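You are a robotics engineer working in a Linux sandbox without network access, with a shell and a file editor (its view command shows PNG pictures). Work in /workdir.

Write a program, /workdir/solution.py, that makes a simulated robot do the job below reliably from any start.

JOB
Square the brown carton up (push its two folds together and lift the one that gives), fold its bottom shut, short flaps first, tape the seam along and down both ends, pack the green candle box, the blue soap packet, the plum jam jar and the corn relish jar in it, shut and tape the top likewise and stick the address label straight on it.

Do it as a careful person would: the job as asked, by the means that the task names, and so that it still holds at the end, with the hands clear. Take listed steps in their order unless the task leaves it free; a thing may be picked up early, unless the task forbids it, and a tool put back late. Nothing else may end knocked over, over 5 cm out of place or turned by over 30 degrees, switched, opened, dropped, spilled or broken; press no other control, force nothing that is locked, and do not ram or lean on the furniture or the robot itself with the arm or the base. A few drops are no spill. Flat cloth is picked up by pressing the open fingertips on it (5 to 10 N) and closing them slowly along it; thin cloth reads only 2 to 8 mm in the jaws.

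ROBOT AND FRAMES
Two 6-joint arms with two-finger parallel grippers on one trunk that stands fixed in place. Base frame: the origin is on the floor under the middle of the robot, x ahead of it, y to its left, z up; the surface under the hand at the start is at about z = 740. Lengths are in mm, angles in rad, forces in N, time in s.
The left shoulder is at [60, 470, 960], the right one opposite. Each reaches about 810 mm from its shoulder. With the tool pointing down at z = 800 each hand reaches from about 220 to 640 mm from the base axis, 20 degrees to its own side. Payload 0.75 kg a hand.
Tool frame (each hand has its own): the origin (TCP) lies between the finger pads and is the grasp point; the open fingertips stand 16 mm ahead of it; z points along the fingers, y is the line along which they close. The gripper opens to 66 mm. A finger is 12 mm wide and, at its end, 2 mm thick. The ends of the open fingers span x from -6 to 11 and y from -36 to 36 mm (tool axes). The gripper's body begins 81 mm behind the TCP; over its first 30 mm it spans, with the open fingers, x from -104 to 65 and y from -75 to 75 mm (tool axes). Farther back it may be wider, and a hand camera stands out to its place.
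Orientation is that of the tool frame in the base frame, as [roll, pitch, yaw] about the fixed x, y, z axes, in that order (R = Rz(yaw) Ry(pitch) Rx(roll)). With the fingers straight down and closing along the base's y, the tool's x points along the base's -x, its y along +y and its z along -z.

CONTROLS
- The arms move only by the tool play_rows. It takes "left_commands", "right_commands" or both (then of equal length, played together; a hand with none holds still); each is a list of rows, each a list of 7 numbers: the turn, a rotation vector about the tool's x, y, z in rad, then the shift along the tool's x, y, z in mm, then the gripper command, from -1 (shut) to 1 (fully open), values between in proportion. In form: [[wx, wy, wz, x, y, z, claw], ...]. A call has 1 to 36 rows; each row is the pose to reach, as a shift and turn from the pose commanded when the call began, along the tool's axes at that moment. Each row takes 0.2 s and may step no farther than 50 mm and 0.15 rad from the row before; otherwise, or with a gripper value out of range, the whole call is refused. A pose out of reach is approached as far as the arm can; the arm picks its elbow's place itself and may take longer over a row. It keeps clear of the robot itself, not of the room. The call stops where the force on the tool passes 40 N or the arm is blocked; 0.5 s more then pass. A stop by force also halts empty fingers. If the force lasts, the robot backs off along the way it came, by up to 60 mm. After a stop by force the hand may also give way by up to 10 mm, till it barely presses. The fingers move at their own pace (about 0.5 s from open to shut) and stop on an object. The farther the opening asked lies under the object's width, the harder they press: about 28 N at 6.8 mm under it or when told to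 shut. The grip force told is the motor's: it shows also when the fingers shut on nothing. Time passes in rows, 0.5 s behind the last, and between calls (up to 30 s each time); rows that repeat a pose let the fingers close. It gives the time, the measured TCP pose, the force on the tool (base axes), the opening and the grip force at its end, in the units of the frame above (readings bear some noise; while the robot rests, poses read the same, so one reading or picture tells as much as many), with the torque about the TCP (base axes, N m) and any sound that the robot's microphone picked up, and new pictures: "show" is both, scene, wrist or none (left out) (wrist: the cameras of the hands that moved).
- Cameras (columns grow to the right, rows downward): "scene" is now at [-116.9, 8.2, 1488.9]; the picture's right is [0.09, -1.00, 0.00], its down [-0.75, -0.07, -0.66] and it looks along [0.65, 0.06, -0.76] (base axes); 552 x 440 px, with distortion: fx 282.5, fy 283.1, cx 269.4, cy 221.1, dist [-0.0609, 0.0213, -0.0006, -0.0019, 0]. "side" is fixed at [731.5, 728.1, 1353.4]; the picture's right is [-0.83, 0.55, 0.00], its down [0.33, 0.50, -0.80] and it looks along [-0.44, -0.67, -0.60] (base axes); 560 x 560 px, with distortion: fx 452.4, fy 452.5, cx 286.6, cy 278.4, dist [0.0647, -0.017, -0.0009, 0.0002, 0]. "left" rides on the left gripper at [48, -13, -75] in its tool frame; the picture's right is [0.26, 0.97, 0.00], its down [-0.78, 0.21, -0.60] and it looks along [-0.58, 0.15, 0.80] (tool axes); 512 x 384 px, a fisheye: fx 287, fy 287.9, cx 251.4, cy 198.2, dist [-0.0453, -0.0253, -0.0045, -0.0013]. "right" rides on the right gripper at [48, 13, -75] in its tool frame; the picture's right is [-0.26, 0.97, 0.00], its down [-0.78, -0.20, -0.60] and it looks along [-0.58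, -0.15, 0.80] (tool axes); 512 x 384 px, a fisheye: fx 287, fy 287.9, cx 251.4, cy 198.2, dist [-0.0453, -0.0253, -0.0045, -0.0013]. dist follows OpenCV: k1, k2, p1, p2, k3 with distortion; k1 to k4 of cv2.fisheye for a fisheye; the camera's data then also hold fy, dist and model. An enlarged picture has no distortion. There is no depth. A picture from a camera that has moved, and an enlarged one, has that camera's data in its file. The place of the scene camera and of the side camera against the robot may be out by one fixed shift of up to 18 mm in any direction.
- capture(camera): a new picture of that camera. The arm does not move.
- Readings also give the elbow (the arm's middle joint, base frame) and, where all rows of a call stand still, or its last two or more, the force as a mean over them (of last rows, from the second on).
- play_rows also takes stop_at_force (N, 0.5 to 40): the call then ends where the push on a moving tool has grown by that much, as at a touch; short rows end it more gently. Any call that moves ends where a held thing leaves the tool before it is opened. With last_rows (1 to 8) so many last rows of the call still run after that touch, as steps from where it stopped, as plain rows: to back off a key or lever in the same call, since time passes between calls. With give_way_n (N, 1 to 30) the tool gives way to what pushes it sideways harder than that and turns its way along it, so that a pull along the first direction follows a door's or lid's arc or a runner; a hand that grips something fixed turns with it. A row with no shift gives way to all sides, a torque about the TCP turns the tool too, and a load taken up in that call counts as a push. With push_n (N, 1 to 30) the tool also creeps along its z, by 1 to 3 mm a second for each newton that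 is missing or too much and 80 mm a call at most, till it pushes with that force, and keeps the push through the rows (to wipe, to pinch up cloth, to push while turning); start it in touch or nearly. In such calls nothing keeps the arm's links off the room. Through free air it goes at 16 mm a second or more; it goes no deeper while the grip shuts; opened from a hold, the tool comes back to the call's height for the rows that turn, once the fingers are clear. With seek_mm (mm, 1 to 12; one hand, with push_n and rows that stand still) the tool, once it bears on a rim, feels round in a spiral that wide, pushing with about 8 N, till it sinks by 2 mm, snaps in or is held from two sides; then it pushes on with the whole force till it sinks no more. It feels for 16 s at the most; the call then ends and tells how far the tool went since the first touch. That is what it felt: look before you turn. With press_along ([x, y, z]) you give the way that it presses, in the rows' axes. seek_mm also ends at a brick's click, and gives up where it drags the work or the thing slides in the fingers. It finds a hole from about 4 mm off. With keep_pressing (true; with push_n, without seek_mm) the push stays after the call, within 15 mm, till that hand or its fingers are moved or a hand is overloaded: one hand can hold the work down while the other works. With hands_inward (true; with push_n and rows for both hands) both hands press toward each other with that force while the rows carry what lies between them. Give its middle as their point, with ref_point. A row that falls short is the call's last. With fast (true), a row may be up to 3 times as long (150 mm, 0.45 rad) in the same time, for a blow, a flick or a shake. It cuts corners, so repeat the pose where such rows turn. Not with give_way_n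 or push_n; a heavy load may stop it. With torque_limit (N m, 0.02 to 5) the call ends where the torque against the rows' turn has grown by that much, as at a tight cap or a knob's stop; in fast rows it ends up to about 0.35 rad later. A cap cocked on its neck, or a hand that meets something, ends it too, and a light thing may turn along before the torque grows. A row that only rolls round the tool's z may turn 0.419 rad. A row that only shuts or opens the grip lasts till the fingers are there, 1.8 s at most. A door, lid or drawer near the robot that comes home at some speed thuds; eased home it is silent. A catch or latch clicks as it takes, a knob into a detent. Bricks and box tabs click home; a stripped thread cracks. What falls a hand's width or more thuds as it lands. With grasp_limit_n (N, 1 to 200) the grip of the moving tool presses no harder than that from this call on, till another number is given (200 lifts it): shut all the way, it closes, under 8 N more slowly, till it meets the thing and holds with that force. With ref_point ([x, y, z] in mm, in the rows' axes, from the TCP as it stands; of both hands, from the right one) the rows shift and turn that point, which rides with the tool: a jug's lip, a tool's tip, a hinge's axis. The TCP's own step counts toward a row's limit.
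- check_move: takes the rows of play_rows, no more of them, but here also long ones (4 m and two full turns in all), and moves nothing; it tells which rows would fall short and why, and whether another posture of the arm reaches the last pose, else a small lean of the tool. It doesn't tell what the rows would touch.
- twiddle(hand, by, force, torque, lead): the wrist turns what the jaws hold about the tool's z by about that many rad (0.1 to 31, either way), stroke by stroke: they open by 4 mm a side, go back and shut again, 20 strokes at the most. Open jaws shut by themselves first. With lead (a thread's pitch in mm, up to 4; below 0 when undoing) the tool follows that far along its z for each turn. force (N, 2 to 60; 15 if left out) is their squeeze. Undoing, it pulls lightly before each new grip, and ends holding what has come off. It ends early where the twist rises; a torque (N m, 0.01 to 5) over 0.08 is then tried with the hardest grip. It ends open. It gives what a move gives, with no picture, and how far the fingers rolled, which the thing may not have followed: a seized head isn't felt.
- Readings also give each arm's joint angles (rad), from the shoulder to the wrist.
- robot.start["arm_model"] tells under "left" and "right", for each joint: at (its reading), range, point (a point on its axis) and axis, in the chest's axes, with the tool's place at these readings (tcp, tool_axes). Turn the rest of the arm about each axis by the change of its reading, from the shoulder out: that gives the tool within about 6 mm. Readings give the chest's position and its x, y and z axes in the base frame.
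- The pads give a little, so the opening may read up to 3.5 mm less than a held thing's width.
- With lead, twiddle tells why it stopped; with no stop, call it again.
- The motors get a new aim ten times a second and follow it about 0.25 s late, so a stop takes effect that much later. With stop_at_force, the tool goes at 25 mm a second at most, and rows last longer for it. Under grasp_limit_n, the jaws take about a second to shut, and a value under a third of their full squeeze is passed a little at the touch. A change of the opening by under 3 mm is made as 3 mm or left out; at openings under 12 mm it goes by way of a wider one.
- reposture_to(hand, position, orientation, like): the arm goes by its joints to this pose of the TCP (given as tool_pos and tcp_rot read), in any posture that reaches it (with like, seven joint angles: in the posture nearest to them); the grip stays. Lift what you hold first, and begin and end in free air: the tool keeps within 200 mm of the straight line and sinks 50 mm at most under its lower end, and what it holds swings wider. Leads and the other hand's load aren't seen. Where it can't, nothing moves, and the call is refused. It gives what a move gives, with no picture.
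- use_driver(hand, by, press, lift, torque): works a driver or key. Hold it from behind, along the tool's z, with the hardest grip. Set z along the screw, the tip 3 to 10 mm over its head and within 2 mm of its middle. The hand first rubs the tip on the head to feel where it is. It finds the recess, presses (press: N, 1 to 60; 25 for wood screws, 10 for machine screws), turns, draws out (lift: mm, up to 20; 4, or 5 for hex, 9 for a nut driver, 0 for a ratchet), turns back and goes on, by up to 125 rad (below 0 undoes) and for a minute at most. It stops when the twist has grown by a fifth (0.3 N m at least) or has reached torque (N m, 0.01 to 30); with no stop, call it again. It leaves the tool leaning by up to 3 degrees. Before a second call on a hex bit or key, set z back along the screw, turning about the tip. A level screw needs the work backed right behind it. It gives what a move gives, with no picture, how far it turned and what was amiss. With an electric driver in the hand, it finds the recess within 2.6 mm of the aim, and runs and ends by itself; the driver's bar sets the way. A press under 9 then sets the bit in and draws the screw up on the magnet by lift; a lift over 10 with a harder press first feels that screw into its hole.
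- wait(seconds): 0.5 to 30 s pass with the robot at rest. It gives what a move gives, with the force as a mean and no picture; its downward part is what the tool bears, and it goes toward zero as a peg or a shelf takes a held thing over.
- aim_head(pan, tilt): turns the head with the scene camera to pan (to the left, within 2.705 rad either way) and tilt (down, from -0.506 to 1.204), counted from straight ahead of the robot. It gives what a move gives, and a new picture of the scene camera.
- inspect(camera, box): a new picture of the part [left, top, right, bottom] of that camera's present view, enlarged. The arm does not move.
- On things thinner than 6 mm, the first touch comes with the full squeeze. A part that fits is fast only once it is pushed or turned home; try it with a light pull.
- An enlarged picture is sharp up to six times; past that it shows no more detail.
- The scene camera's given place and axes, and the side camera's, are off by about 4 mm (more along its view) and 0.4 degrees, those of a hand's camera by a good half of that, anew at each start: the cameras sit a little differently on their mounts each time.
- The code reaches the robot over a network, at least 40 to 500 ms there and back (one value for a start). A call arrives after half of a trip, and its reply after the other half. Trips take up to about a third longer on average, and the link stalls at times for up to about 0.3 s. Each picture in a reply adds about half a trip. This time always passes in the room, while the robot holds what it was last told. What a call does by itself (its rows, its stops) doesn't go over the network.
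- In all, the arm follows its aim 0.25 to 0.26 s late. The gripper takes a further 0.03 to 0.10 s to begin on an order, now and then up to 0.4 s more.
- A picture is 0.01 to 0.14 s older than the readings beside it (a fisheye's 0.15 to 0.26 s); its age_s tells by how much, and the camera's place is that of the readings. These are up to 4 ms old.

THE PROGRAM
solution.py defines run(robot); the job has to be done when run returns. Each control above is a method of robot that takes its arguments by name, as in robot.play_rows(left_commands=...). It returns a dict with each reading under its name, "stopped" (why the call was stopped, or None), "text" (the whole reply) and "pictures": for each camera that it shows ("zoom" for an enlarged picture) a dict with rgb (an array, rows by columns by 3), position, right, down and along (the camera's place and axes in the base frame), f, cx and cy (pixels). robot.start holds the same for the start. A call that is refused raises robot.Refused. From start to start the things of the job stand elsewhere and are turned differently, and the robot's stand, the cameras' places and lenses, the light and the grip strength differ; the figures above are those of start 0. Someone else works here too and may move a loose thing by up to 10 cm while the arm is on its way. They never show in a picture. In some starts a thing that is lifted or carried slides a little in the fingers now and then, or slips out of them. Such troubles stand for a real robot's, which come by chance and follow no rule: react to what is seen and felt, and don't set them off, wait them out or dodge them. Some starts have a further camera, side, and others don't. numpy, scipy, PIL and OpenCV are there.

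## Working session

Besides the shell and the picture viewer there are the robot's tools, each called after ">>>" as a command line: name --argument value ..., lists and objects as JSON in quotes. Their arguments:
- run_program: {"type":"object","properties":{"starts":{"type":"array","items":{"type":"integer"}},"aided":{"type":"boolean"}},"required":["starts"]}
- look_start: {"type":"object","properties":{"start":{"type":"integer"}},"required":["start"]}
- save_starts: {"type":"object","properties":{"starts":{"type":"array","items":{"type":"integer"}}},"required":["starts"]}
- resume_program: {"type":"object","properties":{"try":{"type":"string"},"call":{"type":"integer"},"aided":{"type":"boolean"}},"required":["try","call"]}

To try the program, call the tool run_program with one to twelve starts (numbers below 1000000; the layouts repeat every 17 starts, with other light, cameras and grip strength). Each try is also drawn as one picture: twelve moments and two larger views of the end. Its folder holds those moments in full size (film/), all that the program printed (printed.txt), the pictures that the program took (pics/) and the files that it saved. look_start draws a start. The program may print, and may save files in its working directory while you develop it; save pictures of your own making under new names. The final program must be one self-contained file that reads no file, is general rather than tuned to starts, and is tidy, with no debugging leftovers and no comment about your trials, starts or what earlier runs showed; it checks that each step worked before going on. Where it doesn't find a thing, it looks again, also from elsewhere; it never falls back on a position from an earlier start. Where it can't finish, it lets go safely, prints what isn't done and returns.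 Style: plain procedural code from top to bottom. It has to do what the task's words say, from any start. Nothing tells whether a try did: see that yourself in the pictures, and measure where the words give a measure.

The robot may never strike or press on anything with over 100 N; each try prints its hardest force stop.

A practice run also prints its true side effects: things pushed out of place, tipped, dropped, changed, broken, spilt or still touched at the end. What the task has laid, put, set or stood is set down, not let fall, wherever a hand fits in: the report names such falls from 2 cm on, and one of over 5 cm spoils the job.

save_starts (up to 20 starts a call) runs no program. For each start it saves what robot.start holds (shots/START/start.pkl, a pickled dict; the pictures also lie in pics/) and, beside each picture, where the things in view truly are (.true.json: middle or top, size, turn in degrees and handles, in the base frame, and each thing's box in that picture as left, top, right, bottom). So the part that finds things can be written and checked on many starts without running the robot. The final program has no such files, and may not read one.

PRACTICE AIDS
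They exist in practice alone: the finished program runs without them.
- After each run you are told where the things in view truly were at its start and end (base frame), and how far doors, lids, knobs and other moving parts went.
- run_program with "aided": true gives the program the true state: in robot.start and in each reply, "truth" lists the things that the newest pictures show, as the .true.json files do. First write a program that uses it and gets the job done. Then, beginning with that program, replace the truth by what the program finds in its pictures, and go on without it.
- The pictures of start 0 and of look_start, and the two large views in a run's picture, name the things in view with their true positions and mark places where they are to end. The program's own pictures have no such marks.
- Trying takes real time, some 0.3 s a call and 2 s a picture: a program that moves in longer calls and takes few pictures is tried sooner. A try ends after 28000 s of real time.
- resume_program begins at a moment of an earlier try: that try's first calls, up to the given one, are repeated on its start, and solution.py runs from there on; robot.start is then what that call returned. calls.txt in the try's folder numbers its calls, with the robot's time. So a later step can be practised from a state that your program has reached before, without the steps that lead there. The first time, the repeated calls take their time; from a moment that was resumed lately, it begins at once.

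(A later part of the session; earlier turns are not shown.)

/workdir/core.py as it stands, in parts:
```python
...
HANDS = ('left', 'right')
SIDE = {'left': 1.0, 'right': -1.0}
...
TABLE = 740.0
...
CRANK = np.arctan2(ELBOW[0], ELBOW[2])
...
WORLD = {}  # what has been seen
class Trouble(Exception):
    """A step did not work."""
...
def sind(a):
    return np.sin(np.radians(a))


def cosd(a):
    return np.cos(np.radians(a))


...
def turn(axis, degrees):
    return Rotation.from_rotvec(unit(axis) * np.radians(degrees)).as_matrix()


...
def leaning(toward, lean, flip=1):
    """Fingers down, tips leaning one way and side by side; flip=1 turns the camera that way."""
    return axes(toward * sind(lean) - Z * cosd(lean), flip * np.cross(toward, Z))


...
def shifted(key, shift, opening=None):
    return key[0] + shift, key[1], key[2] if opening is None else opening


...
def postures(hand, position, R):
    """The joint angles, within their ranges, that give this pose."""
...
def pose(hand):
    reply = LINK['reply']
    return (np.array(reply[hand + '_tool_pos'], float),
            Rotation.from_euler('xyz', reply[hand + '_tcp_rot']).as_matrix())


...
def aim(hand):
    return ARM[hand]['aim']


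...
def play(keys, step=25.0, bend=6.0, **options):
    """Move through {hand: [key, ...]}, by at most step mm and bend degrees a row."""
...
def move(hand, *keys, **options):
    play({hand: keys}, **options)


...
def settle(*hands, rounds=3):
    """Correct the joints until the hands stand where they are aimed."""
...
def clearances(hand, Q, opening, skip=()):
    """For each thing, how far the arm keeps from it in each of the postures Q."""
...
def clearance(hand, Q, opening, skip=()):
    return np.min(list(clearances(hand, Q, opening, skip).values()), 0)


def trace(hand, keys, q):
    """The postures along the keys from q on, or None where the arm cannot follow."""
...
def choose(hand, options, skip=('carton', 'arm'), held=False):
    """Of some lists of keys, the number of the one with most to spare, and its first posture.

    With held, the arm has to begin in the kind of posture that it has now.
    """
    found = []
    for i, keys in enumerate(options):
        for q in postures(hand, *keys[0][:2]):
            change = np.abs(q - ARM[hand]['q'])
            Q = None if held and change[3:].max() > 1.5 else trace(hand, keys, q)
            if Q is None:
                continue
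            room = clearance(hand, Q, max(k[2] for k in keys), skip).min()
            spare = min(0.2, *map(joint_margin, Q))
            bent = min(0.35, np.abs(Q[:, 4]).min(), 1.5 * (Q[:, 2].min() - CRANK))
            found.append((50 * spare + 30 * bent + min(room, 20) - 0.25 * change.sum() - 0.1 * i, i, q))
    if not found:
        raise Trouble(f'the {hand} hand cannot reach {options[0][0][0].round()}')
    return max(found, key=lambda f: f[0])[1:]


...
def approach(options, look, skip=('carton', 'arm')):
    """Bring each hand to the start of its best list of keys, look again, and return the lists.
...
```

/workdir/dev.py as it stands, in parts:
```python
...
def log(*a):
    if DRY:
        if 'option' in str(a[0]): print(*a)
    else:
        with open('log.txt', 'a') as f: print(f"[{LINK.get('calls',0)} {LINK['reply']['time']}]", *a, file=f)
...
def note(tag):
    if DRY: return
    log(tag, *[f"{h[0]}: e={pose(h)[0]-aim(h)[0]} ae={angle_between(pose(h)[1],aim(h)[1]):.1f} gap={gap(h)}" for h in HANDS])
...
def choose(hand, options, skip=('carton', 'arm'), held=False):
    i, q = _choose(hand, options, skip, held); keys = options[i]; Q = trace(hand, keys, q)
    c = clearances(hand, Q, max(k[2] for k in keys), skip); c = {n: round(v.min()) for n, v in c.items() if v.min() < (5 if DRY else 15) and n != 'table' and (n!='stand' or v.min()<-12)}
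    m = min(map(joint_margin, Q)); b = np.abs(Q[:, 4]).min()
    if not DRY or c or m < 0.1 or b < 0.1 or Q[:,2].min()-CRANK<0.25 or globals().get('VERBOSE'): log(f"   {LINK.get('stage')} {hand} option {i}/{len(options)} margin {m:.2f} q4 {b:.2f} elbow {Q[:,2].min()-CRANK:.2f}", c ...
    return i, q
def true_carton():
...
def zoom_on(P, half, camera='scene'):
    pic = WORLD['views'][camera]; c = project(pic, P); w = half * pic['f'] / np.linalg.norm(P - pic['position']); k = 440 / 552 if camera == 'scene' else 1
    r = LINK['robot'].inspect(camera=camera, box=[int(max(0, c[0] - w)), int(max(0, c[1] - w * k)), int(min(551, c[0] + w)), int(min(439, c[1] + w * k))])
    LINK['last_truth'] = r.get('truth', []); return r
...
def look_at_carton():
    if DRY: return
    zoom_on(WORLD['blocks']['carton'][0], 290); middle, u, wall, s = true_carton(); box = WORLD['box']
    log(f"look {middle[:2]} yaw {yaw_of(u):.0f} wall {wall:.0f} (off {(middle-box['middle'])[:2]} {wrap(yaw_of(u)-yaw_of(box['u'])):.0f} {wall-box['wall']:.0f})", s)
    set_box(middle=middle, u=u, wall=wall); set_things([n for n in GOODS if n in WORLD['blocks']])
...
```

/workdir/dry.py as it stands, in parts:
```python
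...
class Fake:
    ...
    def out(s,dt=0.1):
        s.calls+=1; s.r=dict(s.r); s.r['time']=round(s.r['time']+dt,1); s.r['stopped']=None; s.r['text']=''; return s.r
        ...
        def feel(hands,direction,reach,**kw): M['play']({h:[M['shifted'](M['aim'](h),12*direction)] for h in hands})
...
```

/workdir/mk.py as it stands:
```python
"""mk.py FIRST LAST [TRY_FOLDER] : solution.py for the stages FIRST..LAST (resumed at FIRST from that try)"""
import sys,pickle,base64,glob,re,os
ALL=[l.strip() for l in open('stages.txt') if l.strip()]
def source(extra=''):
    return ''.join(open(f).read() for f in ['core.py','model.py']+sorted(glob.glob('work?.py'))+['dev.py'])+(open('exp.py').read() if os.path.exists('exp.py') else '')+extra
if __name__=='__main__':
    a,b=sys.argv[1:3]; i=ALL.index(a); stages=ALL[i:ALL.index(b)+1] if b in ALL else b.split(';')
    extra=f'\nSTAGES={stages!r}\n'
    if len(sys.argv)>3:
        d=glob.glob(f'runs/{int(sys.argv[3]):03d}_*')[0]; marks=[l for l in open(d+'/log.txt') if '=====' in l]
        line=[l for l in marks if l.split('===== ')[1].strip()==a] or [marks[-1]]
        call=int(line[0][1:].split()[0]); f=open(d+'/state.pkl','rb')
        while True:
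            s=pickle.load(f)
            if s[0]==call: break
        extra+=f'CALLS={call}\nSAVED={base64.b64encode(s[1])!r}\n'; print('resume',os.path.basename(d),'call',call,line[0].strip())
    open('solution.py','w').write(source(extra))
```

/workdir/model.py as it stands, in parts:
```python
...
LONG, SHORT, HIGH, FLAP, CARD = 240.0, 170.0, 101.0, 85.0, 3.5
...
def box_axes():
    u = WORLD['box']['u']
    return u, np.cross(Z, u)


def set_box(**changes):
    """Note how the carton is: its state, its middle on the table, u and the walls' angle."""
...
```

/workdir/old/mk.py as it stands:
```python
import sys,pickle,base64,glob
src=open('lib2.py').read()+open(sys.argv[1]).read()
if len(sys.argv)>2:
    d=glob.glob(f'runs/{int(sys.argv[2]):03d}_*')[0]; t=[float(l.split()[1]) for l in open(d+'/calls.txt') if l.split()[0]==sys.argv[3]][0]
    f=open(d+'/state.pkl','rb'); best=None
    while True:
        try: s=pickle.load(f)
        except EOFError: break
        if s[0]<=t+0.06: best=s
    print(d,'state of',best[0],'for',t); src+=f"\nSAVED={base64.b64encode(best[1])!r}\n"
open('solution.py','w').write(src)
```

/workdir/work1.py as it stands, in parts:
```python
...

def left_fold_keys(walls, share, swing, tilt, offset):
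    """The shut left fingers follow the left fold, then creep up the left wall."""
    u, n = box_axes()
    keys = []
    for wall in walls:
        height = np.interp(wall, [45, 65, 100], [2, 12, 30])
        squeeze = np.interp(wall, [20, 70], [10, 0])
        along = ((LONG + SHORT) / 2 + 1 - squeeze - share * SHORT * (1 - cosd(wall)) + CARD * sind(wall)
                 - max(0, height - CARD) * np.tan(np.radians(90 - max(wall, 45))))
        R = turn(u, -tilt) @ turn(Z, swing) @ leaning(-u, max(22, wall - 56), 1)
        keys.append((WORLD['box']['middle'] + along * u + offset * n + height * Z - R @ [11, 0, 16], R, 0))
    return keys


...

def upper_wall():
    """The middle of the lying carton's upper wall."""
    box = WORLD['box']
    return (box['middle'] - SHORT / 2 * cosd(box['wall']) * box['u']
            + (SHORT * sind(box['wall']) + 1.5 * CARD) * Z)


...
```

View /workdir/tmp/m.png

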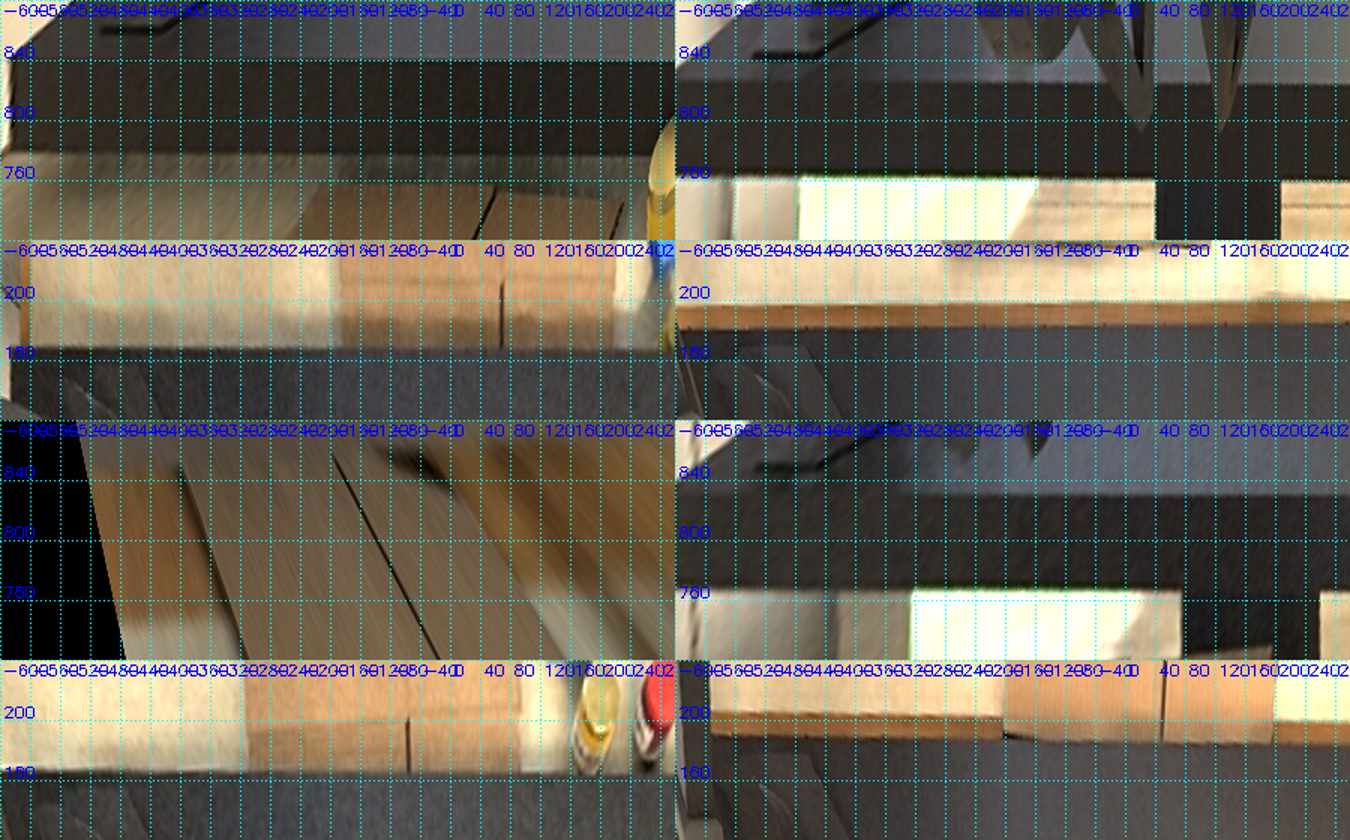

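```bash
cd /workdir && export OMP_NUM_THREADS=1 && python3 - <<'E'
s=open('work1.py').read()
a=s.index('def left_fold_keys'); b=s.index('def upper_wall')
new='''def edge_key(point, toward, lean, swing, tilt):
    """The shut fingers, their camera side leading, with that edge of their tips at a point."""
    R = turn(toward, tilt) @ turn(Z, swing) @ leaning(toward, lean, 1)
    return point - R @ [11, 0, 16], R, 0


def left_fold_keys(walls, share, swing, tilt, offset):
    """The left fingers follow the left fold, which stays on the table, then creep up the wall."""
    u, n = box_axes()
    keys = []
    for wall in walls:
        height = np.interp(wall, [55, 70, 96], [CARD, 12, 26])
        squeeze = np.interp(wall, [25, 75], [14, 0])
        along = ((LONG + SHORT) / 2 + 1 - squeeze - share * SHORT * (1 - cosd(wall)) + CARD * sind(wall)
                 - (height - CARD) * np.tan(np.radians(90 - max(wall, 45))))
        point = WORLD['box']['middle'] + along * u + offset * n + height * Z
        keys.append(edge_key(point, -u, max(22, wall - 55), swing, tilt))
    return keys


def right_fold_keys(walls, share, lean, swing, offset):
    """The right fingertips sit in the groove of the right fold and lead it along its arc."""
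    u, n = box_axes()
    keys = []
    for wall in walls:
        squeeze = np.interp(wall, [25, 75], [14, 0])
        radius = SHORT - np.interp(wall, [30, 80, 100, 125], [0, 7, 8, 5])
        along = (SHORT - (LONG + SHORT) / 2 - 1 + squeeze - radius * cosd(wall)
                 - share * SHORT * (1 - cosd(min(wall, 96))))
        point = WORLD['box']['middle'] + along * u + offset * n + (CARD + radius * sind(wall)) * Z
        keys.append(edge_key(point, u, lean, swing, 0))
    return keys


def square_up():
    """Push the folds together and lift the right one; bend the walls past square to set them."""
    rise, beyond = np.r_[2, 8:97:4], np.r_[100:129:4, 120]
    u, n = box_axes()
    flat = WORLD['box']['middle']
    nearest = flat[0] - (LONG + SHORT) / 2 * abs(u[0]) - (HIGH / 2 + FLAP) * abs(n[0])
    slide = -n * max(0, 205 - nearest)
    skip = ('carton', 'arm', 'table')

    def path(keys, out):
        return [shifted(keys[0], 24 * out + 50 * Z), shifted(keys[0], 24 * out + 12 * Z), keys[0],
                *[shifted(k, slide) for k in keys]]

    lefts = [(share, swing, tilt, offset) for share in (0.8, 0.5, 0.2) for swing in (0, 20, -20, 40, -40)
             for tilt in (0, 15, 30) for offset in (0, 25, -25)]
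    left = lefts[choose('left', [path(left_fold_keys(rise[::4], *k), u) for k in lefts], skip)[0]]
    rights = [(left[0], lean, swing, offset) for lean in (22, 17) for swing in (0, 20, -20, 40, -40)
              for offset in (0, 20, -20, 38) if abs(offset - left[3]) < 46]
    right = rights[choose('right', [path(right_fold_keys([2, 8, 30, 60, 90, 128], *k), -u)
                                    for k in rights], skip)[0]]
    keys = approach({'left': lambda: [path(left_fold_keys(rise, *left), box_axes()[0])],
                     'right': lambda: [path(right_fold_keys(rise, *right), -box_axes()[0])]}, look_at_carton)
    u, n = box_axes()
    play({h: k[1:2] for h, k in keys.items()})
    settle(*HANDS)
    feel(HANDS, -Z, 30)
    fix = {h: Z * ((pose(h)[0] - k[2][0])[2] + (5.5 if h == 'right' else -0.5)) for h, k in keys.items()}

    def follow(first, last, step):
        play({h: [shifted(key, fix[h]) for key in k[first:last]] for h, k in keys.items()}, step=step)
        return np.linalg.norm(np.subtract(*[pose(h)[0] + pose(h)[1] @ [11, 0, 16] for h in HANDS]))

    for change in (0, 2, -4):
        fix['right'] += change * Z
        play({h: [shifted(k[2], fix[h] + 22 * SIDE[h] * u), shifted(k[2], fix[h])]
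              for h, k in keys.items()}, step=5)
        span = follow(3, 4, 10)
        note('squeezed')
        now = follow(4, 11, 12)
        note(f'lifted {span:.1f} {now:.1f}'); zoom_on(aim('right')[0], 220); log(true_carton()[3])
        if now < span - 7:
            break
        follow(3, 4, 12)
        follow(2, 3, 10)
    else:
        raise Trouble('no fold gives')
    follow(11, None, 14)
    note('arc'); zoom_on(aim('right')[0], 220); log(true_carton()[3])
    move('left', shifted(aim('left'), 15 * u + 10 * Z), shifted(aim('left'), 90 * u + 110 * Z), step=20)
    move('right', *[shifted(k, slide + fix['right']) for k in right_fold_keys(beyond, *right)], step=12)
    note('bent')
    front = WORLD['box']['middle'] + slide + (SHORT / 2 - left[0] * SHORT * (1 - cosd(96))) * u
    set_box(middle=front - SHORT / 2 * cosd(120) * u, wall=120)
    look_at_carton()
    if WORLD['box']['wall'] < 100:
        raise Trouble('the carton did not open')


'''
open('work1.py','w').write(s[:a]+new+s[b:])
E
python3 dry.py 2>&1 | cut -c1-200 | head -70
```

```text
--- 0: 57 calls 164.3 s, cpu 2
--- 1: 57 calls 162.3 s, cpu 3
--- 2: 56 calls 164.5 s, cpu 2
--- 3: 57 calls 162.1 s, cpu 2
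--- 4: 57 calls 161.1 s, cpu 2
   square_up right option 34/40 margin 0.42 q4 1.01 elbow 0.98 {'feeder': 3}
   square_up right option 0/1 margin 0.42 q4 1.01 elbow 1.10 {'feeder': 3}
--- 5: 57 calls 159.7 s, cpu 2
--- 6: 57 calls 161.7 s, cpu 2
   square_up left option 0/135 margin 0.42 q4 0.44 elbow 1.29 {'blue soap packet': 3}
   square_up left option 0/1 margin 0.39 q4 0.44 elbow 1.27 {'blue soap packet': 3}
--- 7: 57 calls 160.1 s, cpu 2
--- 8: 58 calls 165.9 s, cpu 2
--- 9: 3 calls 8.1 s, cpu 1
   square_up left option 71/135 margin 0.06 q4 0.64 elbow 0.57 {}
TROUBLE in square_up the left hand cannot reach [537.  48. 806.] ['square_up:579', 'approach:443', 'choose:837', 'choose:388']
--- 10: 56 calls 164.1 s, cpu 2
--- 11: 57 calls 165.3 s, cpu 2
   square_up right option 19/40 margin 0.16 q4 0.16 elbow 1.76 {'feeder': -8}
   square_up right option 0/1 margin 0.43 q4 0.16 elbow 1.90 {'feeder': -8}
--- 12: 57 calls 160.5 s, cpu 2
--- 13: 57 calls 160.9 s, cpu 2
   square_up left option 0/1 margin 0.06 q4 0.99 elbow 0.56 {}
--- 14: 58 calls 165.9 s, cpu 2
--- 15: 58 calls 164.5 s, cpu 2
--- 16: 57 calls 160.5 s, cpu 2
```

```bash
cd /workdir && export OMP_NUM_THREADS=1 && cat tmp/dbg.py && cat > tmp/t1.py <<'E'
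import sys; sys.path.insert(0,'.'); sys.path.insert(0,'tmp')
import dry, mk, numpy as np
for n in (9,13,11,4):
    R=dry.Fake(n); M={'DRY':True}; exec(compile(mk.source("\nSTAGES=['survey']\n"),'sol','exec'),M); R.M=M; M['run'](R)
    globals().update({k:v for k,v in M.items() if not k.startswith('__') and k not in('n','R','M')})
    u,_=box_axes(); rise=np.r_[2, 8:97:4]; out=[]
    def path(keys, out): return [shifted(keys[0], 24 * out + 50 * Z), shifted(keys[0], 24 * out + 12 * Z), *keys]
    hand='left' if n in (9,13) else 'right'
    if hand=='left': opts=[(share, swing, tilt, offset) for share in (0.8, 0.5, 0.2,0) for swing in (0, 20, -20, 40, -40,-60,60) for tilt in (0, 15, 30,40) for offset in (0, 38)]
    else: opts=[(0.8,lean,swing,offset) for lean in (22,17,14) for swing in (0,20,-20,40,-40,60,-60,80,-80) for offset in (0,38,-38)]
    for o in opts:
        keys=path(left_fold_keys(rise,*o),u) if hand=='left' else path(right_fold_keys(rise,*o),-u)
        for q in postures(hand,*keys[0][:2]):
            Q=trace(hand,keys,q)
            if Q is None: continue
            c=clearances(hand,Q,0,('carton','arm')); t=c.pop('table').min()
            out.append((round(min(0.25,*map(joint_margin,Q)),2),round(min(v.min() for v in c.values())),round(t),round(Q[:,2].min()-CRANK,2),round(np.abs(Q[:,4]).min(),2),o))
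    print(n); [print('  ',[float(x) for x in o[:5]],o[5]) for o in sorted(out,key=lambda o:-(o[0]*50+min(o[1],20)))[:7]]
E
python3 tmp/t1.py
```

```text
import sys; sys.path.insert(0,'/workdir'); import dry,mk,numpy as np
def upto(n,stage):
    R=dry.Fake(n); M={'DRY':True}; exec(compile(mk.source(f'\nSTAGES={mk.ALL[:mk.ALL.index(stage)] if stage in mk.ALL else mk.ALL!r}\n'),'sol','exec'),M); R.M=M
    def feel(hands,direction,reach,**kw): M['play']({h:[M['shifted'](M['aim'](h),12*direction)] for h in hands})
    M['feel']=feel; M['run'](R); np.set_printoptions(precision=2); return M
def follow(M,h,keys):
    for q in M['postures'](h,*keys[0][:2]):
        out=[]
        for k in keys:
            q2=M['inverse'](h,k[0],k[1],q)
            out.append(None if q2 is None else q2.round(2).tolist()); q=q if q2 is None else q2
        print(*out,sep='\n'); print()
9
   [0.23, 13.0, 3.0, 0.8, 0.57] (0, -60, 40, 38)
   [0.17, 13.0, 3.0, 0.68, 0.57] (0.2, -60, 40, 38)
   [0.19, 12.0, 2.0, 0.8, 0.48] (0, -40, 40, 0)
   [0.14, 14.0, 2.0, 0.7, 0.49] (0.2, -40, 40, 0)
   [0.03, 19.0, 3.0, 0.4, 0.69] (0, -60, 40, 0)
   [0.04, 17.0, 2.0, 0.48, 0.78] (0, -40, 30, 0)
   [0.04, 17.0, 2.0, 0.48, 0.78] (0, -40, 30, 0)
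13
   [0.25, 21.0, 3.0, 0.86, 0.72] (0.2, -60, 30, 0)
   [0.21, 21.0, 3.0, 0.78, 0.72] (0.5, -60, 30, 0)
   [0.25, 17.0, 3.0, 0.89, 0.71] (0, -60, 30, 0)
   [0.17, 23.0, 1.0, 0.76, 1.02] (0.2, -60, 15, 38)
   [0.14, 21.0, 3.0, 0.63, 0.72] (0.8, -60, 30, 0)
   [0.25, 14.0, 3.0, 0.94, 0.61] (0.8, -60, 30, 38)
   [0.13, 23.0, 1.0, 0.66, 1.02] (0.5, -60, 15, 38)
11
   [0.25, 8.0, 5.0, 1.95, 0.22] (0.8, 17, -40, 38)
   [0.24, 8.0, 6.0, 1.9, 0.29] (0.8, 14, -40, 38)
   [0.25, 6.0, 4.0, 2.02, 0.16] (0.8, 22, -40, 38)
   [0.25, -1.0, 6.0, 1.89, 0.3] (0.8, 14, -80, 38)
   [0.07, 6.0, 4.0, 2.02, 0.16] (0.8, 22, -40, 38)
   [0.25, -3.0, 4.0, 1.89, 0.18] (0.8, 22, -80, 0)
   [0.25, -5.0, 5.0, 1.93, 0.24] (0.8, 17, -80, 38)
4
   [0.25, 18.0, 6.0, 0.97, 1.2] (0.8, 14, 80, -38)
   [0.25, 16.0, 5.0, 0.91, 1.27] (0.8, 17, 80, -38)
   [0.25, 15.0, 6.0, 1.19, 1.1] (0.8, 14, 80, 0)
   [0.25, 14.0, 4.0, 0.81, 1.4] (0.8, 22, 80, -38)
   [0.25, 14.0, 6.0, 1.06, 1.12] (0.8, 14, 60, -38)
   [0.25, 13.0, 6.0, 1.37, 1.0] (0.8, 14, 80, 38)
   [0.25, 12.0, 5.0, 1.14, 1.16] (0.8, 17, 80, 0)
```

```bash
cd /workdir && export OMP_NUM_THREADS=1 && python3 - <<'E'
s=open('work1.py').read()
a=s.index('def edge_key'); b=s.index('def upper_wall')
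new='''def tip_corners(R):
    return np.array([(x, y, 16) for x in (-3, 11) for y in (-2, 2)]) @ R.T


def edge_key(point, toward, lean, swing, tilt):
    """The shut fingers, leaning so that just the edge of their tips meets a point."""
    R = (turn(np.cross(toward, Z), lean + 7 * (swing != 0)) @ turn(toward, tilt) @ turn(Z, swing)
         @ leaning(toward, 0))
    return point - max(tip_corners(R), key=lambda c: c @ toward), R, 0


def left_fold_keys(walls, share, swing, tilt, offset):
    """The left fingers follow the left fold, which stays on the table, then creep up the wall."""
    u, n = box_axes()
    keys = []
    for wall in walls:
        height = np.interp(wall, [55, 70, 96], [4.5, 12, 26])
        squeeze = np.interp(wall, [25, 75], [14, 0])
        along = ((LONG + SHORT) / 2 + 1 - squeeze - share * SHORT * (1 - cosd(wall)) + CARD * sind(wall)
                 - (height - 4.5) * np.tan(np.radians(90 - max(wall, 45))))
        point = WORLD['box']['middle'] + along * u + offset * n + height * Z
        keys.append(edge_key(point, -u, max(22, wall - 55), swing, tilt))
    return keys


def right_fold_keys(walls, share, lean, swing, offset):
    """The right fingertips sit in the groove of the right fold and lead it along its arc."""
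    u, n = box_axes()
    keys = []
    for wall in walls:
        squeeze = np.interp(wall, [25, 75], [14, 0])
        radius = SHORT - np.interp(wall, [30, 80, 100, 125], [0, 7, 8, 5])
        along = (SHORT - (LONG + SHORT) / 2 - 1 + squeeze - radius * cosd(wall)
                 - share * SHORT * (1 - cosd(min(wall, 96))))
        point = WORLD['box']['middle'] + along * u + offset * n + (4.5 + radius * sind(wall)) * Z
        keys.append(edge_key(point, u, lean, swing, 0))
    return keys


def square_up():
    """Push the folds together and lift the right one; bend the walls past square to set them."""
    rise, beyond = np.r_[2, 8:97:4], np.r_[100:129:4, 120]
    u, n = box_axes()
    nearest = WORLD['box']['middle'][0] - (LONG + SHORT) / 2 * abs(u[0]) - (HIGH / 2 + FLAP) * abs(n[0])
    slide = -n * max(0, 205 - nearest)

    def path(hand, walls, way):
        keys = (left_fold_keys if hand == 'left' else right_fold_keys)(walls, *way)
        out = 24 * SIDE[hand] * box_axes()[0]
        return [shifted(keys[0], out + 50 * Z), shifted(keys[0], out + 12 * Z), keys[0],
                *[shifted(k, slide) for k in keys]]

    def best(hand, ways, walls):
        return ways[choose(hand, [path(hand, walls, way) for way in ways], ('carton', 'arm'))[0]]

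    left = best('left', [(share, swing, tilt, offset) for swing in (0, -40, 40) for tilt in (0, 20, 35, 48)
                         for share in (0.8, 0.4, 0) for offset in (0, 35, -25)], [2, 30, 55, 70, 96])
    right = best('right', [(left[0], lean, swing, offset) for lean in (22, 17) for swing in (0, 40, -40)
                           for offset in (0, 20, -20, 38) if abs(offset - left[3]) < 46], [2, 8, 30, 60, 90, 128])
    keys = approach({'left': lambda: [path('left', rise, left)],
                     'right': lambda: [path('right', rise, right)]}, look_at_carton)
    u, n = box_axes()
    play({h: k[1:2] for h, k in keys.items()})
    settle(*HANDS)
    feel(HANDS, -Z, 30)
    fix = {h: Z * (pose(h)[0][2] + tip_corners(pose(h)[1])[:, 2].min() - TABLE) for h in HANDS}

    def follow(first, last, step):
        play({h: [shifted(key, fix[h]) for key in k[first:last]] for h, k in keys.items()}, step=step)
        return np.linalg.norm(np.subtract(*[pose(h)[0] + pose(h)[1] @ [11, 0, 16] for h in HANDS]))

    for change in (0, 2, -4):
        fix['right'] += change * Z
        play({h: [shifted(k[2], fix[h] + 22 * SIDE[h] * u), shifted(k[2], fix[h])]
              for h, k in keys.items()}, step=5)
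        span = follow(3, 4, 10)
        note('squeezed')
        now = follow(4, 11, 12)
        note(f'lifted {span:.1f} {now:.1f}'); zoom_on(aim('right')[0], 220); log(true_carton()[3])
        if now < span - 7:
            break
        follow(3, 4, 12)
        follow(2, 3, 10)
    else:
        raise Trouble('no fold gives')
    follow(11, None, 14)
    note('arc'); zoom_on(aim('right')[0], 220); log(true_carton()[3])
    move('left', shifted(aim('left'), 15 * u + 10 * Z), shifted(aim('left'), 90 * u + 110 * Z), step=20)
    move('right', *[shifted(k, slide + fix['right']) for k in right_fold_keys(beyond, *right)], step=12)
    note('bent')
    front = WORLD['box']['middle'] + slide + (SHORT / 2 - left[0] * SHORT * (1 - cosd(96))) * u
    set_box(middle=front - SHORT / 2 * cosd(120) * u, wall=120)
    look_at_carton()
    if WORLD['box']['wall'] < 100:
        raise Trouble('the carton did not open')


'''
open('work1.py','w').write(s[:a]+new+s[b:])
E
python3 dry.py 2>&1 | cut -c1-200 | head -70; python3 mk.py survey stand_up
```

```text
--- 0: 57 calls 166.5 s, cpu 2
   square_up left option 18/108 margin 0.46 q4 0.45 elbow 2.01 {'corn relish jar': 1}
   square_up left option 0/1 margin 0.46 q4 0.44 elbow 2.00 {'corn relish jar': 1}
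--- 1: 57 calls 159.5 s, cpu 2
--- 2: 56 calls 159.9 s, cpu 3
   square_up left option 2/108 margin 0.31 q4 0.60 elbow 1.15 {'blue soap packet': 4, 'corn relish jar': 3}
   square_up right option 10/18 margin 0.66 q4 0.65 elbow 1.48 {'feeder': -10}
   square_up left option 0/1 margin 0.31 q4 0.60 elbow 1.09 {'blue soap packet': 4, 'corn relish jar': 3}
   square_up right option 0/1 margin 0.66 q4 0.65 elbow 1.59 {'feeder': -10}
--- 3: 57 calls 160.3 s, cpu 2
--- 4: 57 calls 161.9 s, cpu 2
   square_up right option 14/18 margin 0.52 q4 0.75 elbow 1.31 {'feeder': -10}
   square_up right option 0/1 margin 0.52 q4 0.75 elbow 1.39 {'feeder': -10}
--- 5: 57 calls 158.1 s, cpu 2
   square_up left option 0/108 margin 0.61 q4 0.39 elbow 1.83 {'blue soap packet': 4}
   square_up left option 0/1 margin 0.61 q4 0.39 elbow 1.79 {'blue soap packet': 4}
--- 6: 57 calls 161.7 s, cpu 2
   square_up left option 0/108 margin 0.40 q4 0.43 elbow 1.33 {'blue soap packet': 4}
   square_up left option 0/1 margin 0.40 q4 0.43 elbow 1.28 {'blue soap packet': 4}
--- 7: 57 calls 160.9 s, cpu 2
--- 8: 58 calls 163.1 s, cpu 2
--- 9: 57 calls 162.3 s, cpu 2
   square_up left option 15/108 margin 0.26 q4 0.55 elbow 1.01 {'blue soap packet': -1}
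   square_up left option 0/1 margin 0.26 q4 0.55 elbow 1.01 {'blue soap packet': -1}
--- 10: 56 calls 161.7 s, cpu 2
   square_up right option 17/18 margin 0.59 q4 0.60 elbow 1.76 {'feeder': -10}
   square_up right option 0/1 margin 0.73 q4 0.60 elbow 1.83 {'feeder': -10}
--- 11: 57 calls 165.7 s, cpu 3
   square_up right option 23/24 margin 0.50 q4 0.53 elbow 1.65 {'feeder': -19}
   square_up right option 0/1 margin 0.66 q4 0.53 elbow 1.75 {'feeder': -19}
--- 12: 57 calls 161.3 s, cpu 2
   square_up right option 23/24 margin 0.26 q4 0.48 elbow 1.49 {'feeder': -1}
   square_up right option 0/1 margin 0.34 q4 0.48 elbow 1.69 {'feeder': -1}
--- 13: 57 calls 164.5 s, cpu 2
   square_up left option 0/108 margin 0.26 q4 0.97 elbow 1.04 {'red tape gun': -3}
   square_up left option 0/1 margin 0.26 q4 0.97 elbow 1.04 {'red tape gun': -3}
--- 14: 59 calls 173.5 s, cpu 2
   square_up left option 18/108 margin 0.38 q4 0.51 elbow 1.43 {'blue soap packet': 5}
   square_up left option 0/1 margin 0.38 q4 0.51 elbow 1.41 {'blue soap packet': 5}
--- 15: 57 calls 164.3 s, cpu 2
   square_up left option 54/108 margin 0.48 q4 0.52 elbow 1.79 {'plum jam jar': -5, 'corn relish jar': -9}
   square_up right option 16/24 margin 0.53 q4 0.76 elbow 1.33 {'feeder': -10}
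   square_up left option 0/1 margin 0.48 q4 0.52 elbow 1.79 {'plum jam jar': -5, 'corn relish jar': -9}
   square_up right option 0/1 margin 0.53 q4 0.76 elbow 1.39 {'feeder': -10}
--- 16: 57 calls 159.3 s, cpu 2
   square_up left option 0/108 margin 0.62 q4 0.44 elbow 1.83 {'corn relish jar': 3}
   square_up left option 0/1 margin 0.62 q4 0.44 elbow 1.80 {'corn relish jar': 3}
```

```bash
cd /workdir && export OMP_NUM_THREADS=1 && python3 - <<'E'
s=open('work1.py').read()
s=s.replace('''    R = (turn(np.cross(toward, Z), lean + 7 * (swing != 0)) @ turn(toward, tilt) @ turn(Z, swing)
         @ leaning(toward, 0))
''','''    R = turn(toward, tilt) @ turn(Z, swing) @ leaning(toward, lean)
''')
s=s.replace("[55, 70, 96], [4.5, 12, 26]","[50, 70, 96], [4.5, 16, 45]")
s=s.replace("for swing in (0, -40, 40) for tilt in (0, 20, 35, 48)","for swing in (0, -20, 20) for tilt in (0, 20, 35)")
s=s.replace("for lean in (22, 17) for swing in (0, 40, -40)","for swing in (0, 20, -20, 40, -40) for lean in (22, 17)")
open('work1.py','w').write(s)
s=open('core.py').read()
s=s.replace('''            room = clearance(hand, Q, max(k[2] for k in keys), skip).min()
''','''            room = clearances(hand, Q, max(k[2] for k in keys), skip)
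            room['table'] = room['table'] + 15
            room = np.min(list(room.values()))
''').replace("min(room, 20) - 0.25","min(room, 15) - 0.25")
open('core.py','w').write(s)
E
python3 dry.py 2>&1 | grep -v "0/1 " | cut -c1-200 | head -70; python3 mk.py survey stand_up
```

```text
--- 0: 57 calls 162.7 s, cpu 2
   square_up left option 29/81 margin 0.55 q4 0.58 elbow 1.57 {'blue soap packet': 3}
--- 1: 57 calls 158.1 s, cpu 2
--- 2: 56 calls 163.3 s, cpu 2
--- 3: 57 calls 160.1 s, cpu 2
--- 4: 57 calls 159.5 s, cpu 2
   square_up right option 30/40 margin 0.43 q4 1.01 elbow 0.99 {'feeder': 1}
--- 5: 58 calls 155.9 s, cpu 2
--- 6: 56 calls 158.9 s, cpu 2
   square_up left option 0/81 margin 0.44 q4 0.43 elbow 1.32 {'blue soap packet': 4}
--- 7: 57 calls 158.7 s, cpu 2
--- 8: 58 calls 160.3 s, cpu 2
--- 9: 57 calls 160.5 s, cpu 2
--- 10: 56 calls 161.3 s, cpu 2
--- 11: 57 calls 164.7 s, cpu 2
   square_up right option 25/30 margin 0.20 q4 0.19 elbow 1.70 {'feeder': -19}
--- 12: 57 calls 159.3 s, cpu 2
--- 13: 57 calls 159.1 s, cpu 2
   square_up left option 37/81 margin 0.43 q4 0.58 elbow 1.29 {'plum jam jar': 4}
--- 14: 59 calls 172.1 s, cpu 2
   square_up left option 63/81 margin 0.46 q4 0.34 elbow 1.49 {'blue soap packet': 4}
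--- 15: 58 calls 162.9 s, cpu 2
   square_up left option 29/81 margin 0.50 q4 0.48 elbow 1.48 {'plum jam jar': -10}
--- 16: 57 calls 156.9 s, cpu 2
```

>>> run_program --starts '[3,5,9]' --aided true

```text
start 3: the program ran to its end; ended at 59 s after 43 calls; force stops 0; side effects: farm carton back is still touched; picture: runs/065_start3/film.png
truly, at the start (base frame, mm): brown carton middle [415.0, 5.0, 742.0], turned -90.0 degrees; green candle box middle [415.0, 325.0, 760.0], turned 98.0 degrees; brown carton inside top [370.0, 5.0, 828.0], turned -90.0 degrees; blue soap packet middle [410.0, 198.0, 755.0], turned -4.0 degrees; plum jam jar middle [311.0, 368.0, 773.0], turned 159.0 degrees; corn relish jar middle [305.0, 205.0, 773.0], turned -90.0 degrees; address label middle [495.0, -400.0, 815.0], turned -90.0 degrees; red tape gun middle [550.0, 306.0, 769.0], turned -82.0 degrees; brown carton front bottom flap middle [321.0, 5.0, 742.0], turned to 0.0 degrees (shut 90.0, open 0.0); brown carton left bottom flap middle [325.0, 40.0, 749.0], turned to 0.0 degrees (shut 90.0, open 0.0); brown carton back bottom flap middle [321.0, -165.0, 752.0], turned to 0.0 degrees (shut 90.0, open 0.0); brown carton left wall middle [415.0, 40.0, 749.0], turned to 2.0 degrees (shut 90.0, open 0.0); brown carton back wall middle [415.0, -165.0, 752.0], turned to 178.0 degrees (shut 90.0, open 0.0); brown carton left top flap middle [505.0, 40.0, 749.0], turned to 0.0 degrees (shut 90.0, open 0.0); brown carton front top flap middle [509.0, 5.0, 742.0], turned to 0.0 degrees (shut 90.0, open 0.0); brown carton back top flap middle [509.0, -165.0, 752.0], turned to 0.0 degrees (shut 90.0, open 0.0)
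truly, at the end (base frame, mm): brown carton middle [426.0, -79.0, 742.0], turned -90.0 degrees; green candle box middle [415.0, 325.0, 760.0], turned 98.0 degrees; brown carton inside top [381.0, -78.0, 828.0], turned -90.0 degrees; blue soap packet middle [410.0, 198.0, 755.0], turned -4.0 degrees; plum jam jar middle [311.0, 368.0, 773.0], turned 159.0 degrees; corn relish jar middle [305.0, 205.0, 773.0], turned -90.0 degrees; address label middle [495.0, -400.0, 815.0], turned -90.0 degrees; brown carton back wall middle [426.0, -67.0, 915.0], turned to 86.0 degrees (shut 90.0, open 0.0); brown carton left wall middle [427.0, 49.0, 828.0], turned to 94.1 degrees (shut 90.0, open 0.0); brown carton back bottom flap middle [332.0, -66.0, 915.0], turned to 0.1 degrees (shut 90.0, open 0.0); brown carton right wall middle [425.0, -195.0, 829.0], turned to 94.1 degrees (shut 90.0, open 0.0); brown carton back top flap middle [520.0, -67.0, 915.0], turned to 0.1 degrees (shut 90.0, open 0.0); brown carton left bottom flap middle [337.0, 50.0, 828.0], turned to 0.0 degrees (shut 90.0, open 0.0); brown carton right bottom flap middle [335.0, -194.0, 828.0], turned to -0.0 degrees (shut 90.0, open 0.0); brown carton left top flap middle [517.0, 48.0, 828.0], turned to 0.0 degrees (shut 90.0, open 0.0); brown carton right top flap middle [515.0, -195.0, 828.0], turned to -0.0 degrees (shut 90.0, open 0.0)
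truly, parts that move: brown carton front bottom flap turns from 90 (shut) to 0 (open) degrees: 0 at the start, 0 to 0 on the way, 0 at the end; brown carton left bottom flap turns from 90 (shut) to 0 (open) degrees: 0 at the start, 0 to 0 on the way, 0 at the end; brown carton back bottom flap turns from 90 (shut) to 0 (open) degrees: 0 at the start, 0 to 0.1 on the way, 0.1 at the end; brown carton left wall turns from 90 (shut) to 0 (open) degrees: 2 at the start, 2 to 114.1 on the way, 94.1 at the end; brown carton back wall turns from 90 (shut) to 0 (open) degrees: 178 at the start, 65.9 to 178 on the way, 86 at the end; brown carton left top flap turns from 90 (shut) to 0 (open) degrees: 0 at the start, 0 to 0 on the way, 0 at the end; brown carton front top flap turns from 90 (shut) to 0 (open) degrees: 0 at the start, 0 to 0 on the way, 0 at the end; brown carton back top flap turns from 90 (shut) to 0 (open) degrees: 0 at the start, 0 to 0.1 on the way, 0.1 at the end
TROUBLE in stand_up the carton fell shut again ['stand_up:663']

start 5: the program ran to its end; ended at 73 s after 49 calls; force stops 0; side effects: farm carton back is still touched; picture: runs/065_start5/film.png
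truly, at the start (base frame, mm): brown carton middle [315.0, 105.0, 742.0], turned -90.0 degrees; green candle box middle [301.0, 426.0, 760.0], turned 119.0 degrees; brown carton inside top [270.0, 105.0, 828.0], turned -90.0 degrees; blue soap packet middle [302.0, 311.0, 755.0], turned -111.0 degrees; plum jam jar middle [205.0, 405.0, 773.0], turned -90.0 degrees; corn relish jar middle [205.0, 305.0, 773.0], turned -90.0 degrees; address label middle [395.0, -300.0, 815.0], turned -90.0 degrees; label feeder middle [421.0, -300.0, 777.0], turned -90.0 degrees; red tape gun middle [450.0, 406.0, 769.0], turned -82.0 degrees
truly, at the end (base frame, mm): brown carton middle [345.0, 43.0, 742.0], turned -94.0 degrees; green candle box middle [301.0, 426.0, 760.0], turned 119.0 degrees; brown carton inside top [301.0, 46.0, 828.0], turned -94.0 degrees; blue soap packet middle [302.0, 311.0, 755.0], turned -111.0 degrees; plum jam jar middle [205.0, 405.0, 773.0], turned -90.0 degrees; corn relish jar middle [205.0, 305.0, 773.0], turned -90.0 degrees; address label middle [395.0, -300.0, 815.0], turned -90.0 degrees; brown carton back wall middle [345.0, 36.0, 915.0], turned to 92.6 degrees (shut 90.0, open 0.0); brown carton left wall middle [353.0, 161.0, 829.0], turned to 87.4 degrees (shut 90.0, open 0.0); brown carton right wall middle [337.0, -82.0, 829.0], turned to 87.4 degrees (shut 90.0, open 0.0); brown carton back top flap middle [438.0, 30.0, 915.0], turned to 0.2 degrees (shut 90.0, open 0.0); brown carton back bottom flap middle [251.0, 42.0, 915.0], turned to 0.2 degrees (shut 90.0, open 0.0); brown carton left top flap middle [443.0, 155.0, 829.0], turned to 0.0 degrees (shut 90.0, open 0.0); brown carton left bottom flap middle [263.0, 167.0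, 829.0], turned to 0.0 degrees (shut 90.0, open 0.0); brown carton right bottom flap middle [247.0, -76.0, 828.0], turned to 0.2 degrees (shut 90.0, open 0.0); brown carton right top flap middle [427.0, -88.0, 828.0], turned to -0.0 degrees (shut 90.0, open 0.0)
truly, parts that move: brown carton left wall turns from 90 (shut) to 0 (open) degrees: 2 at the start, 2 to 109.4 on the way, 87.4 at the end; brown carton left top flap turns from 90 (shut) to 0 (open) degrees: 0 at the start, 0 to 0 on the way, 0 at the end; brown carton left bottom flap turns from 90 (shut) to 0 (open) degrees: 0 at the start, 0 to 0 on the way, 0 at the end; brown carton front top flap turns from 90 (shut) to 0 (open) degrees: 0 at the start, 0 to 0 on the way, -0 at the end; brown carton front bottom flap turns from 90 (shut) to 0 (open) degrees: 0 at the start, 0 to 0 on the way, 0 at the end; brown carton back wall turns from 90 (shut) to 0 (open) degrees: 178 at the start, 70.6 to 178 on the way, 92.6 at the end; brown carton back top flap turns from 90 (shut) to 0 (open) degrees: 0 at the start, 0 to 0.2 on the way, 0.2 at the end; brown carton back bottom flap turns from 90 (shut) to 0 (open) degrees: 0 at the start, 0 to 0.2 on the way, 0.2 at the end
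TROUBLE in stand_up the carton fell shut again ['stand_up:663']

start 9: the program ran to its end; ended at 89 s after 57 calls; force stops 0; side effects: none; picture: runs/065_start9/film.png
truly, at the start (base frame, mm): brown carton middle [466.0, -82.0, 742.0], turned -109.0 degrees; green candle box middle [473.0, 333.0, 760.0], turned -102.0 degrees; brown carton inside top [424.0, -68.0, 828.0], turned -109.0 degrees; blue soap packet middle [472.0, 110.0, 755.0], turned -12.0 degrees; plum jam jar middle [369.0, 322.0, 773.0], turned -14.0 degrees; corn relish jar middle [360.0, 135.0, 773.0], turned 38.0 degrees; address label middle [574.0, -412.0, 815.0], turned -79.0 degrees; brown carton back bottom flap middle [322.0, -213.0, 752.0], turned to 0.0 degrees (shut 90.0, open 0.0); brown carton front bottom flap middle [377.0, -52.0, 742.0], turned to 0.0 degrees (shut 90.0, open 0.0); brown carton back wall middle [411.0, -243.0, 752.0], turned to 178.0 degrees (shut 90.0, open 0.0); brown carton left bottom flap middle [392.0, -20.0, 749.0], turned to 0.0 degrees (shut 90.0, open 0.0); brown carton left wall middle [477.0, -49.0, 749.0], turned to 2.0 degrees (shut 90.0, open 0.0); brown carton back top flap middle [500.0, -273.0, 752.0], turned to 0.0 degrees (shut 90.0, open 0.0); brown carton front top flap middle [555.0, -112.0, 742.0], turned to 0.0 degrees (shut 90.0, open 0.0); brown carton left top flap middle [562.0, -78.0, 749.0], turned to 0.0 degrees (shut 90.0, open 0.0); label feeder middle [599.0, -407.0, 777.0], turned -79.0 degrees
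truly, at the end (base frame, mm): brown carton middle [352.0, 83.0, 932.0], turned -143.0 degrees; green candle box middle [473.0, 333.0, 760.0], turned -102.0 degrees; brown carton inside top [411.0, 6.0, 937.0], turned -143.0 degrees; blue soap packet middle [478.0, 132.0, 755.0], turned -13.0 degrees; plum jam jar middle [369.0, 322.0, 773.0], turned -14.0 degrees; corn relish jar middle [360.0, 136.0, 773.0], turned 38.0 degrees; address label middle [574.0, -412.0, 815.0], turned -79.0 degrees; brown carton back bottom flap middle [421.0, -101.0, 950.0], turned to -0.2 degrees (shut 90.0, open 0.0); brown carton right bottom flap middle [300.0, -96.0, 981.0], turned to -0.0 degrees (shut 90.0, open 0.0); brown carton back wall middle [397.0, -70.0, 864.0], turned to 109.7 degrees (shut 90.0, open 0.0); brown carton front bottom flap middle [375.0, 52.0, 1018.0], turned to 0.0 degrees (shut 90.0, open 0.0); brown carton right wall middle [277.0, -67.0, 899.0], turned to 70.3 degrees (shut 90.0, open 0.0); brown carton left bottom flap middle [494.0, 51.0, 980.0], turned to 0.1 degrees (shut 90.0, open 0.0); brown carton left wall middle [471.0, 80.0, 898.0], turned to 70.3 degrees (shut 90.0, open 0.0); brown carton back top flap middle [373.0, -38.0, 779.0], turned to 0.8 degrees (shut 90.0, open 0.0); brown carton right top flap middle [255.0, -37.0, 817.0], turned to 0.0 degrees (shut 90.0, open 0.0)
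truly, parts that move: brown carton back bottom flap turns from 90 (shut) to 0 (open) degrees: 0 at the start, -11.3 to 0.1 on the way, -0.2 at the end; brown carton front bottom flap turns from 90 (shut) to 0 (open) degrees: 0 at the start, 0 to 0 on the way, 0 at the end; brown carton back wall turns from 90 (shut) to 0 (open) degrees: 178 at the start, 63.3 to 178 on the way, 109.7 at the end; brown carton left bottom flap turns from 90 (shut) to 0 (open) degrees: 0 at the start, 0 to 0.1 on the way, 0.1 at the end; brown carton left wall turns from 90 (shut) to 0 (open) degrees: 2 at the start, 2 to 116.7 on the way, 70.3 at the end; brown carton back top flap turns from 90 (shut) to 0 (open) degrees: 0 at the start, 0 to 0.8 on the way, 0.8 at the end; brown carton front top flap turns from 90 (shut) to 0 (open) degrees: 0 at the start, 0 to 0 on the way, 0 at the end; brown carton left top flap turns from 90 (shut) to 0 (open) degrees: 0 at the start, 0 to 0 on the way, 0 at the end
done 88.7
```

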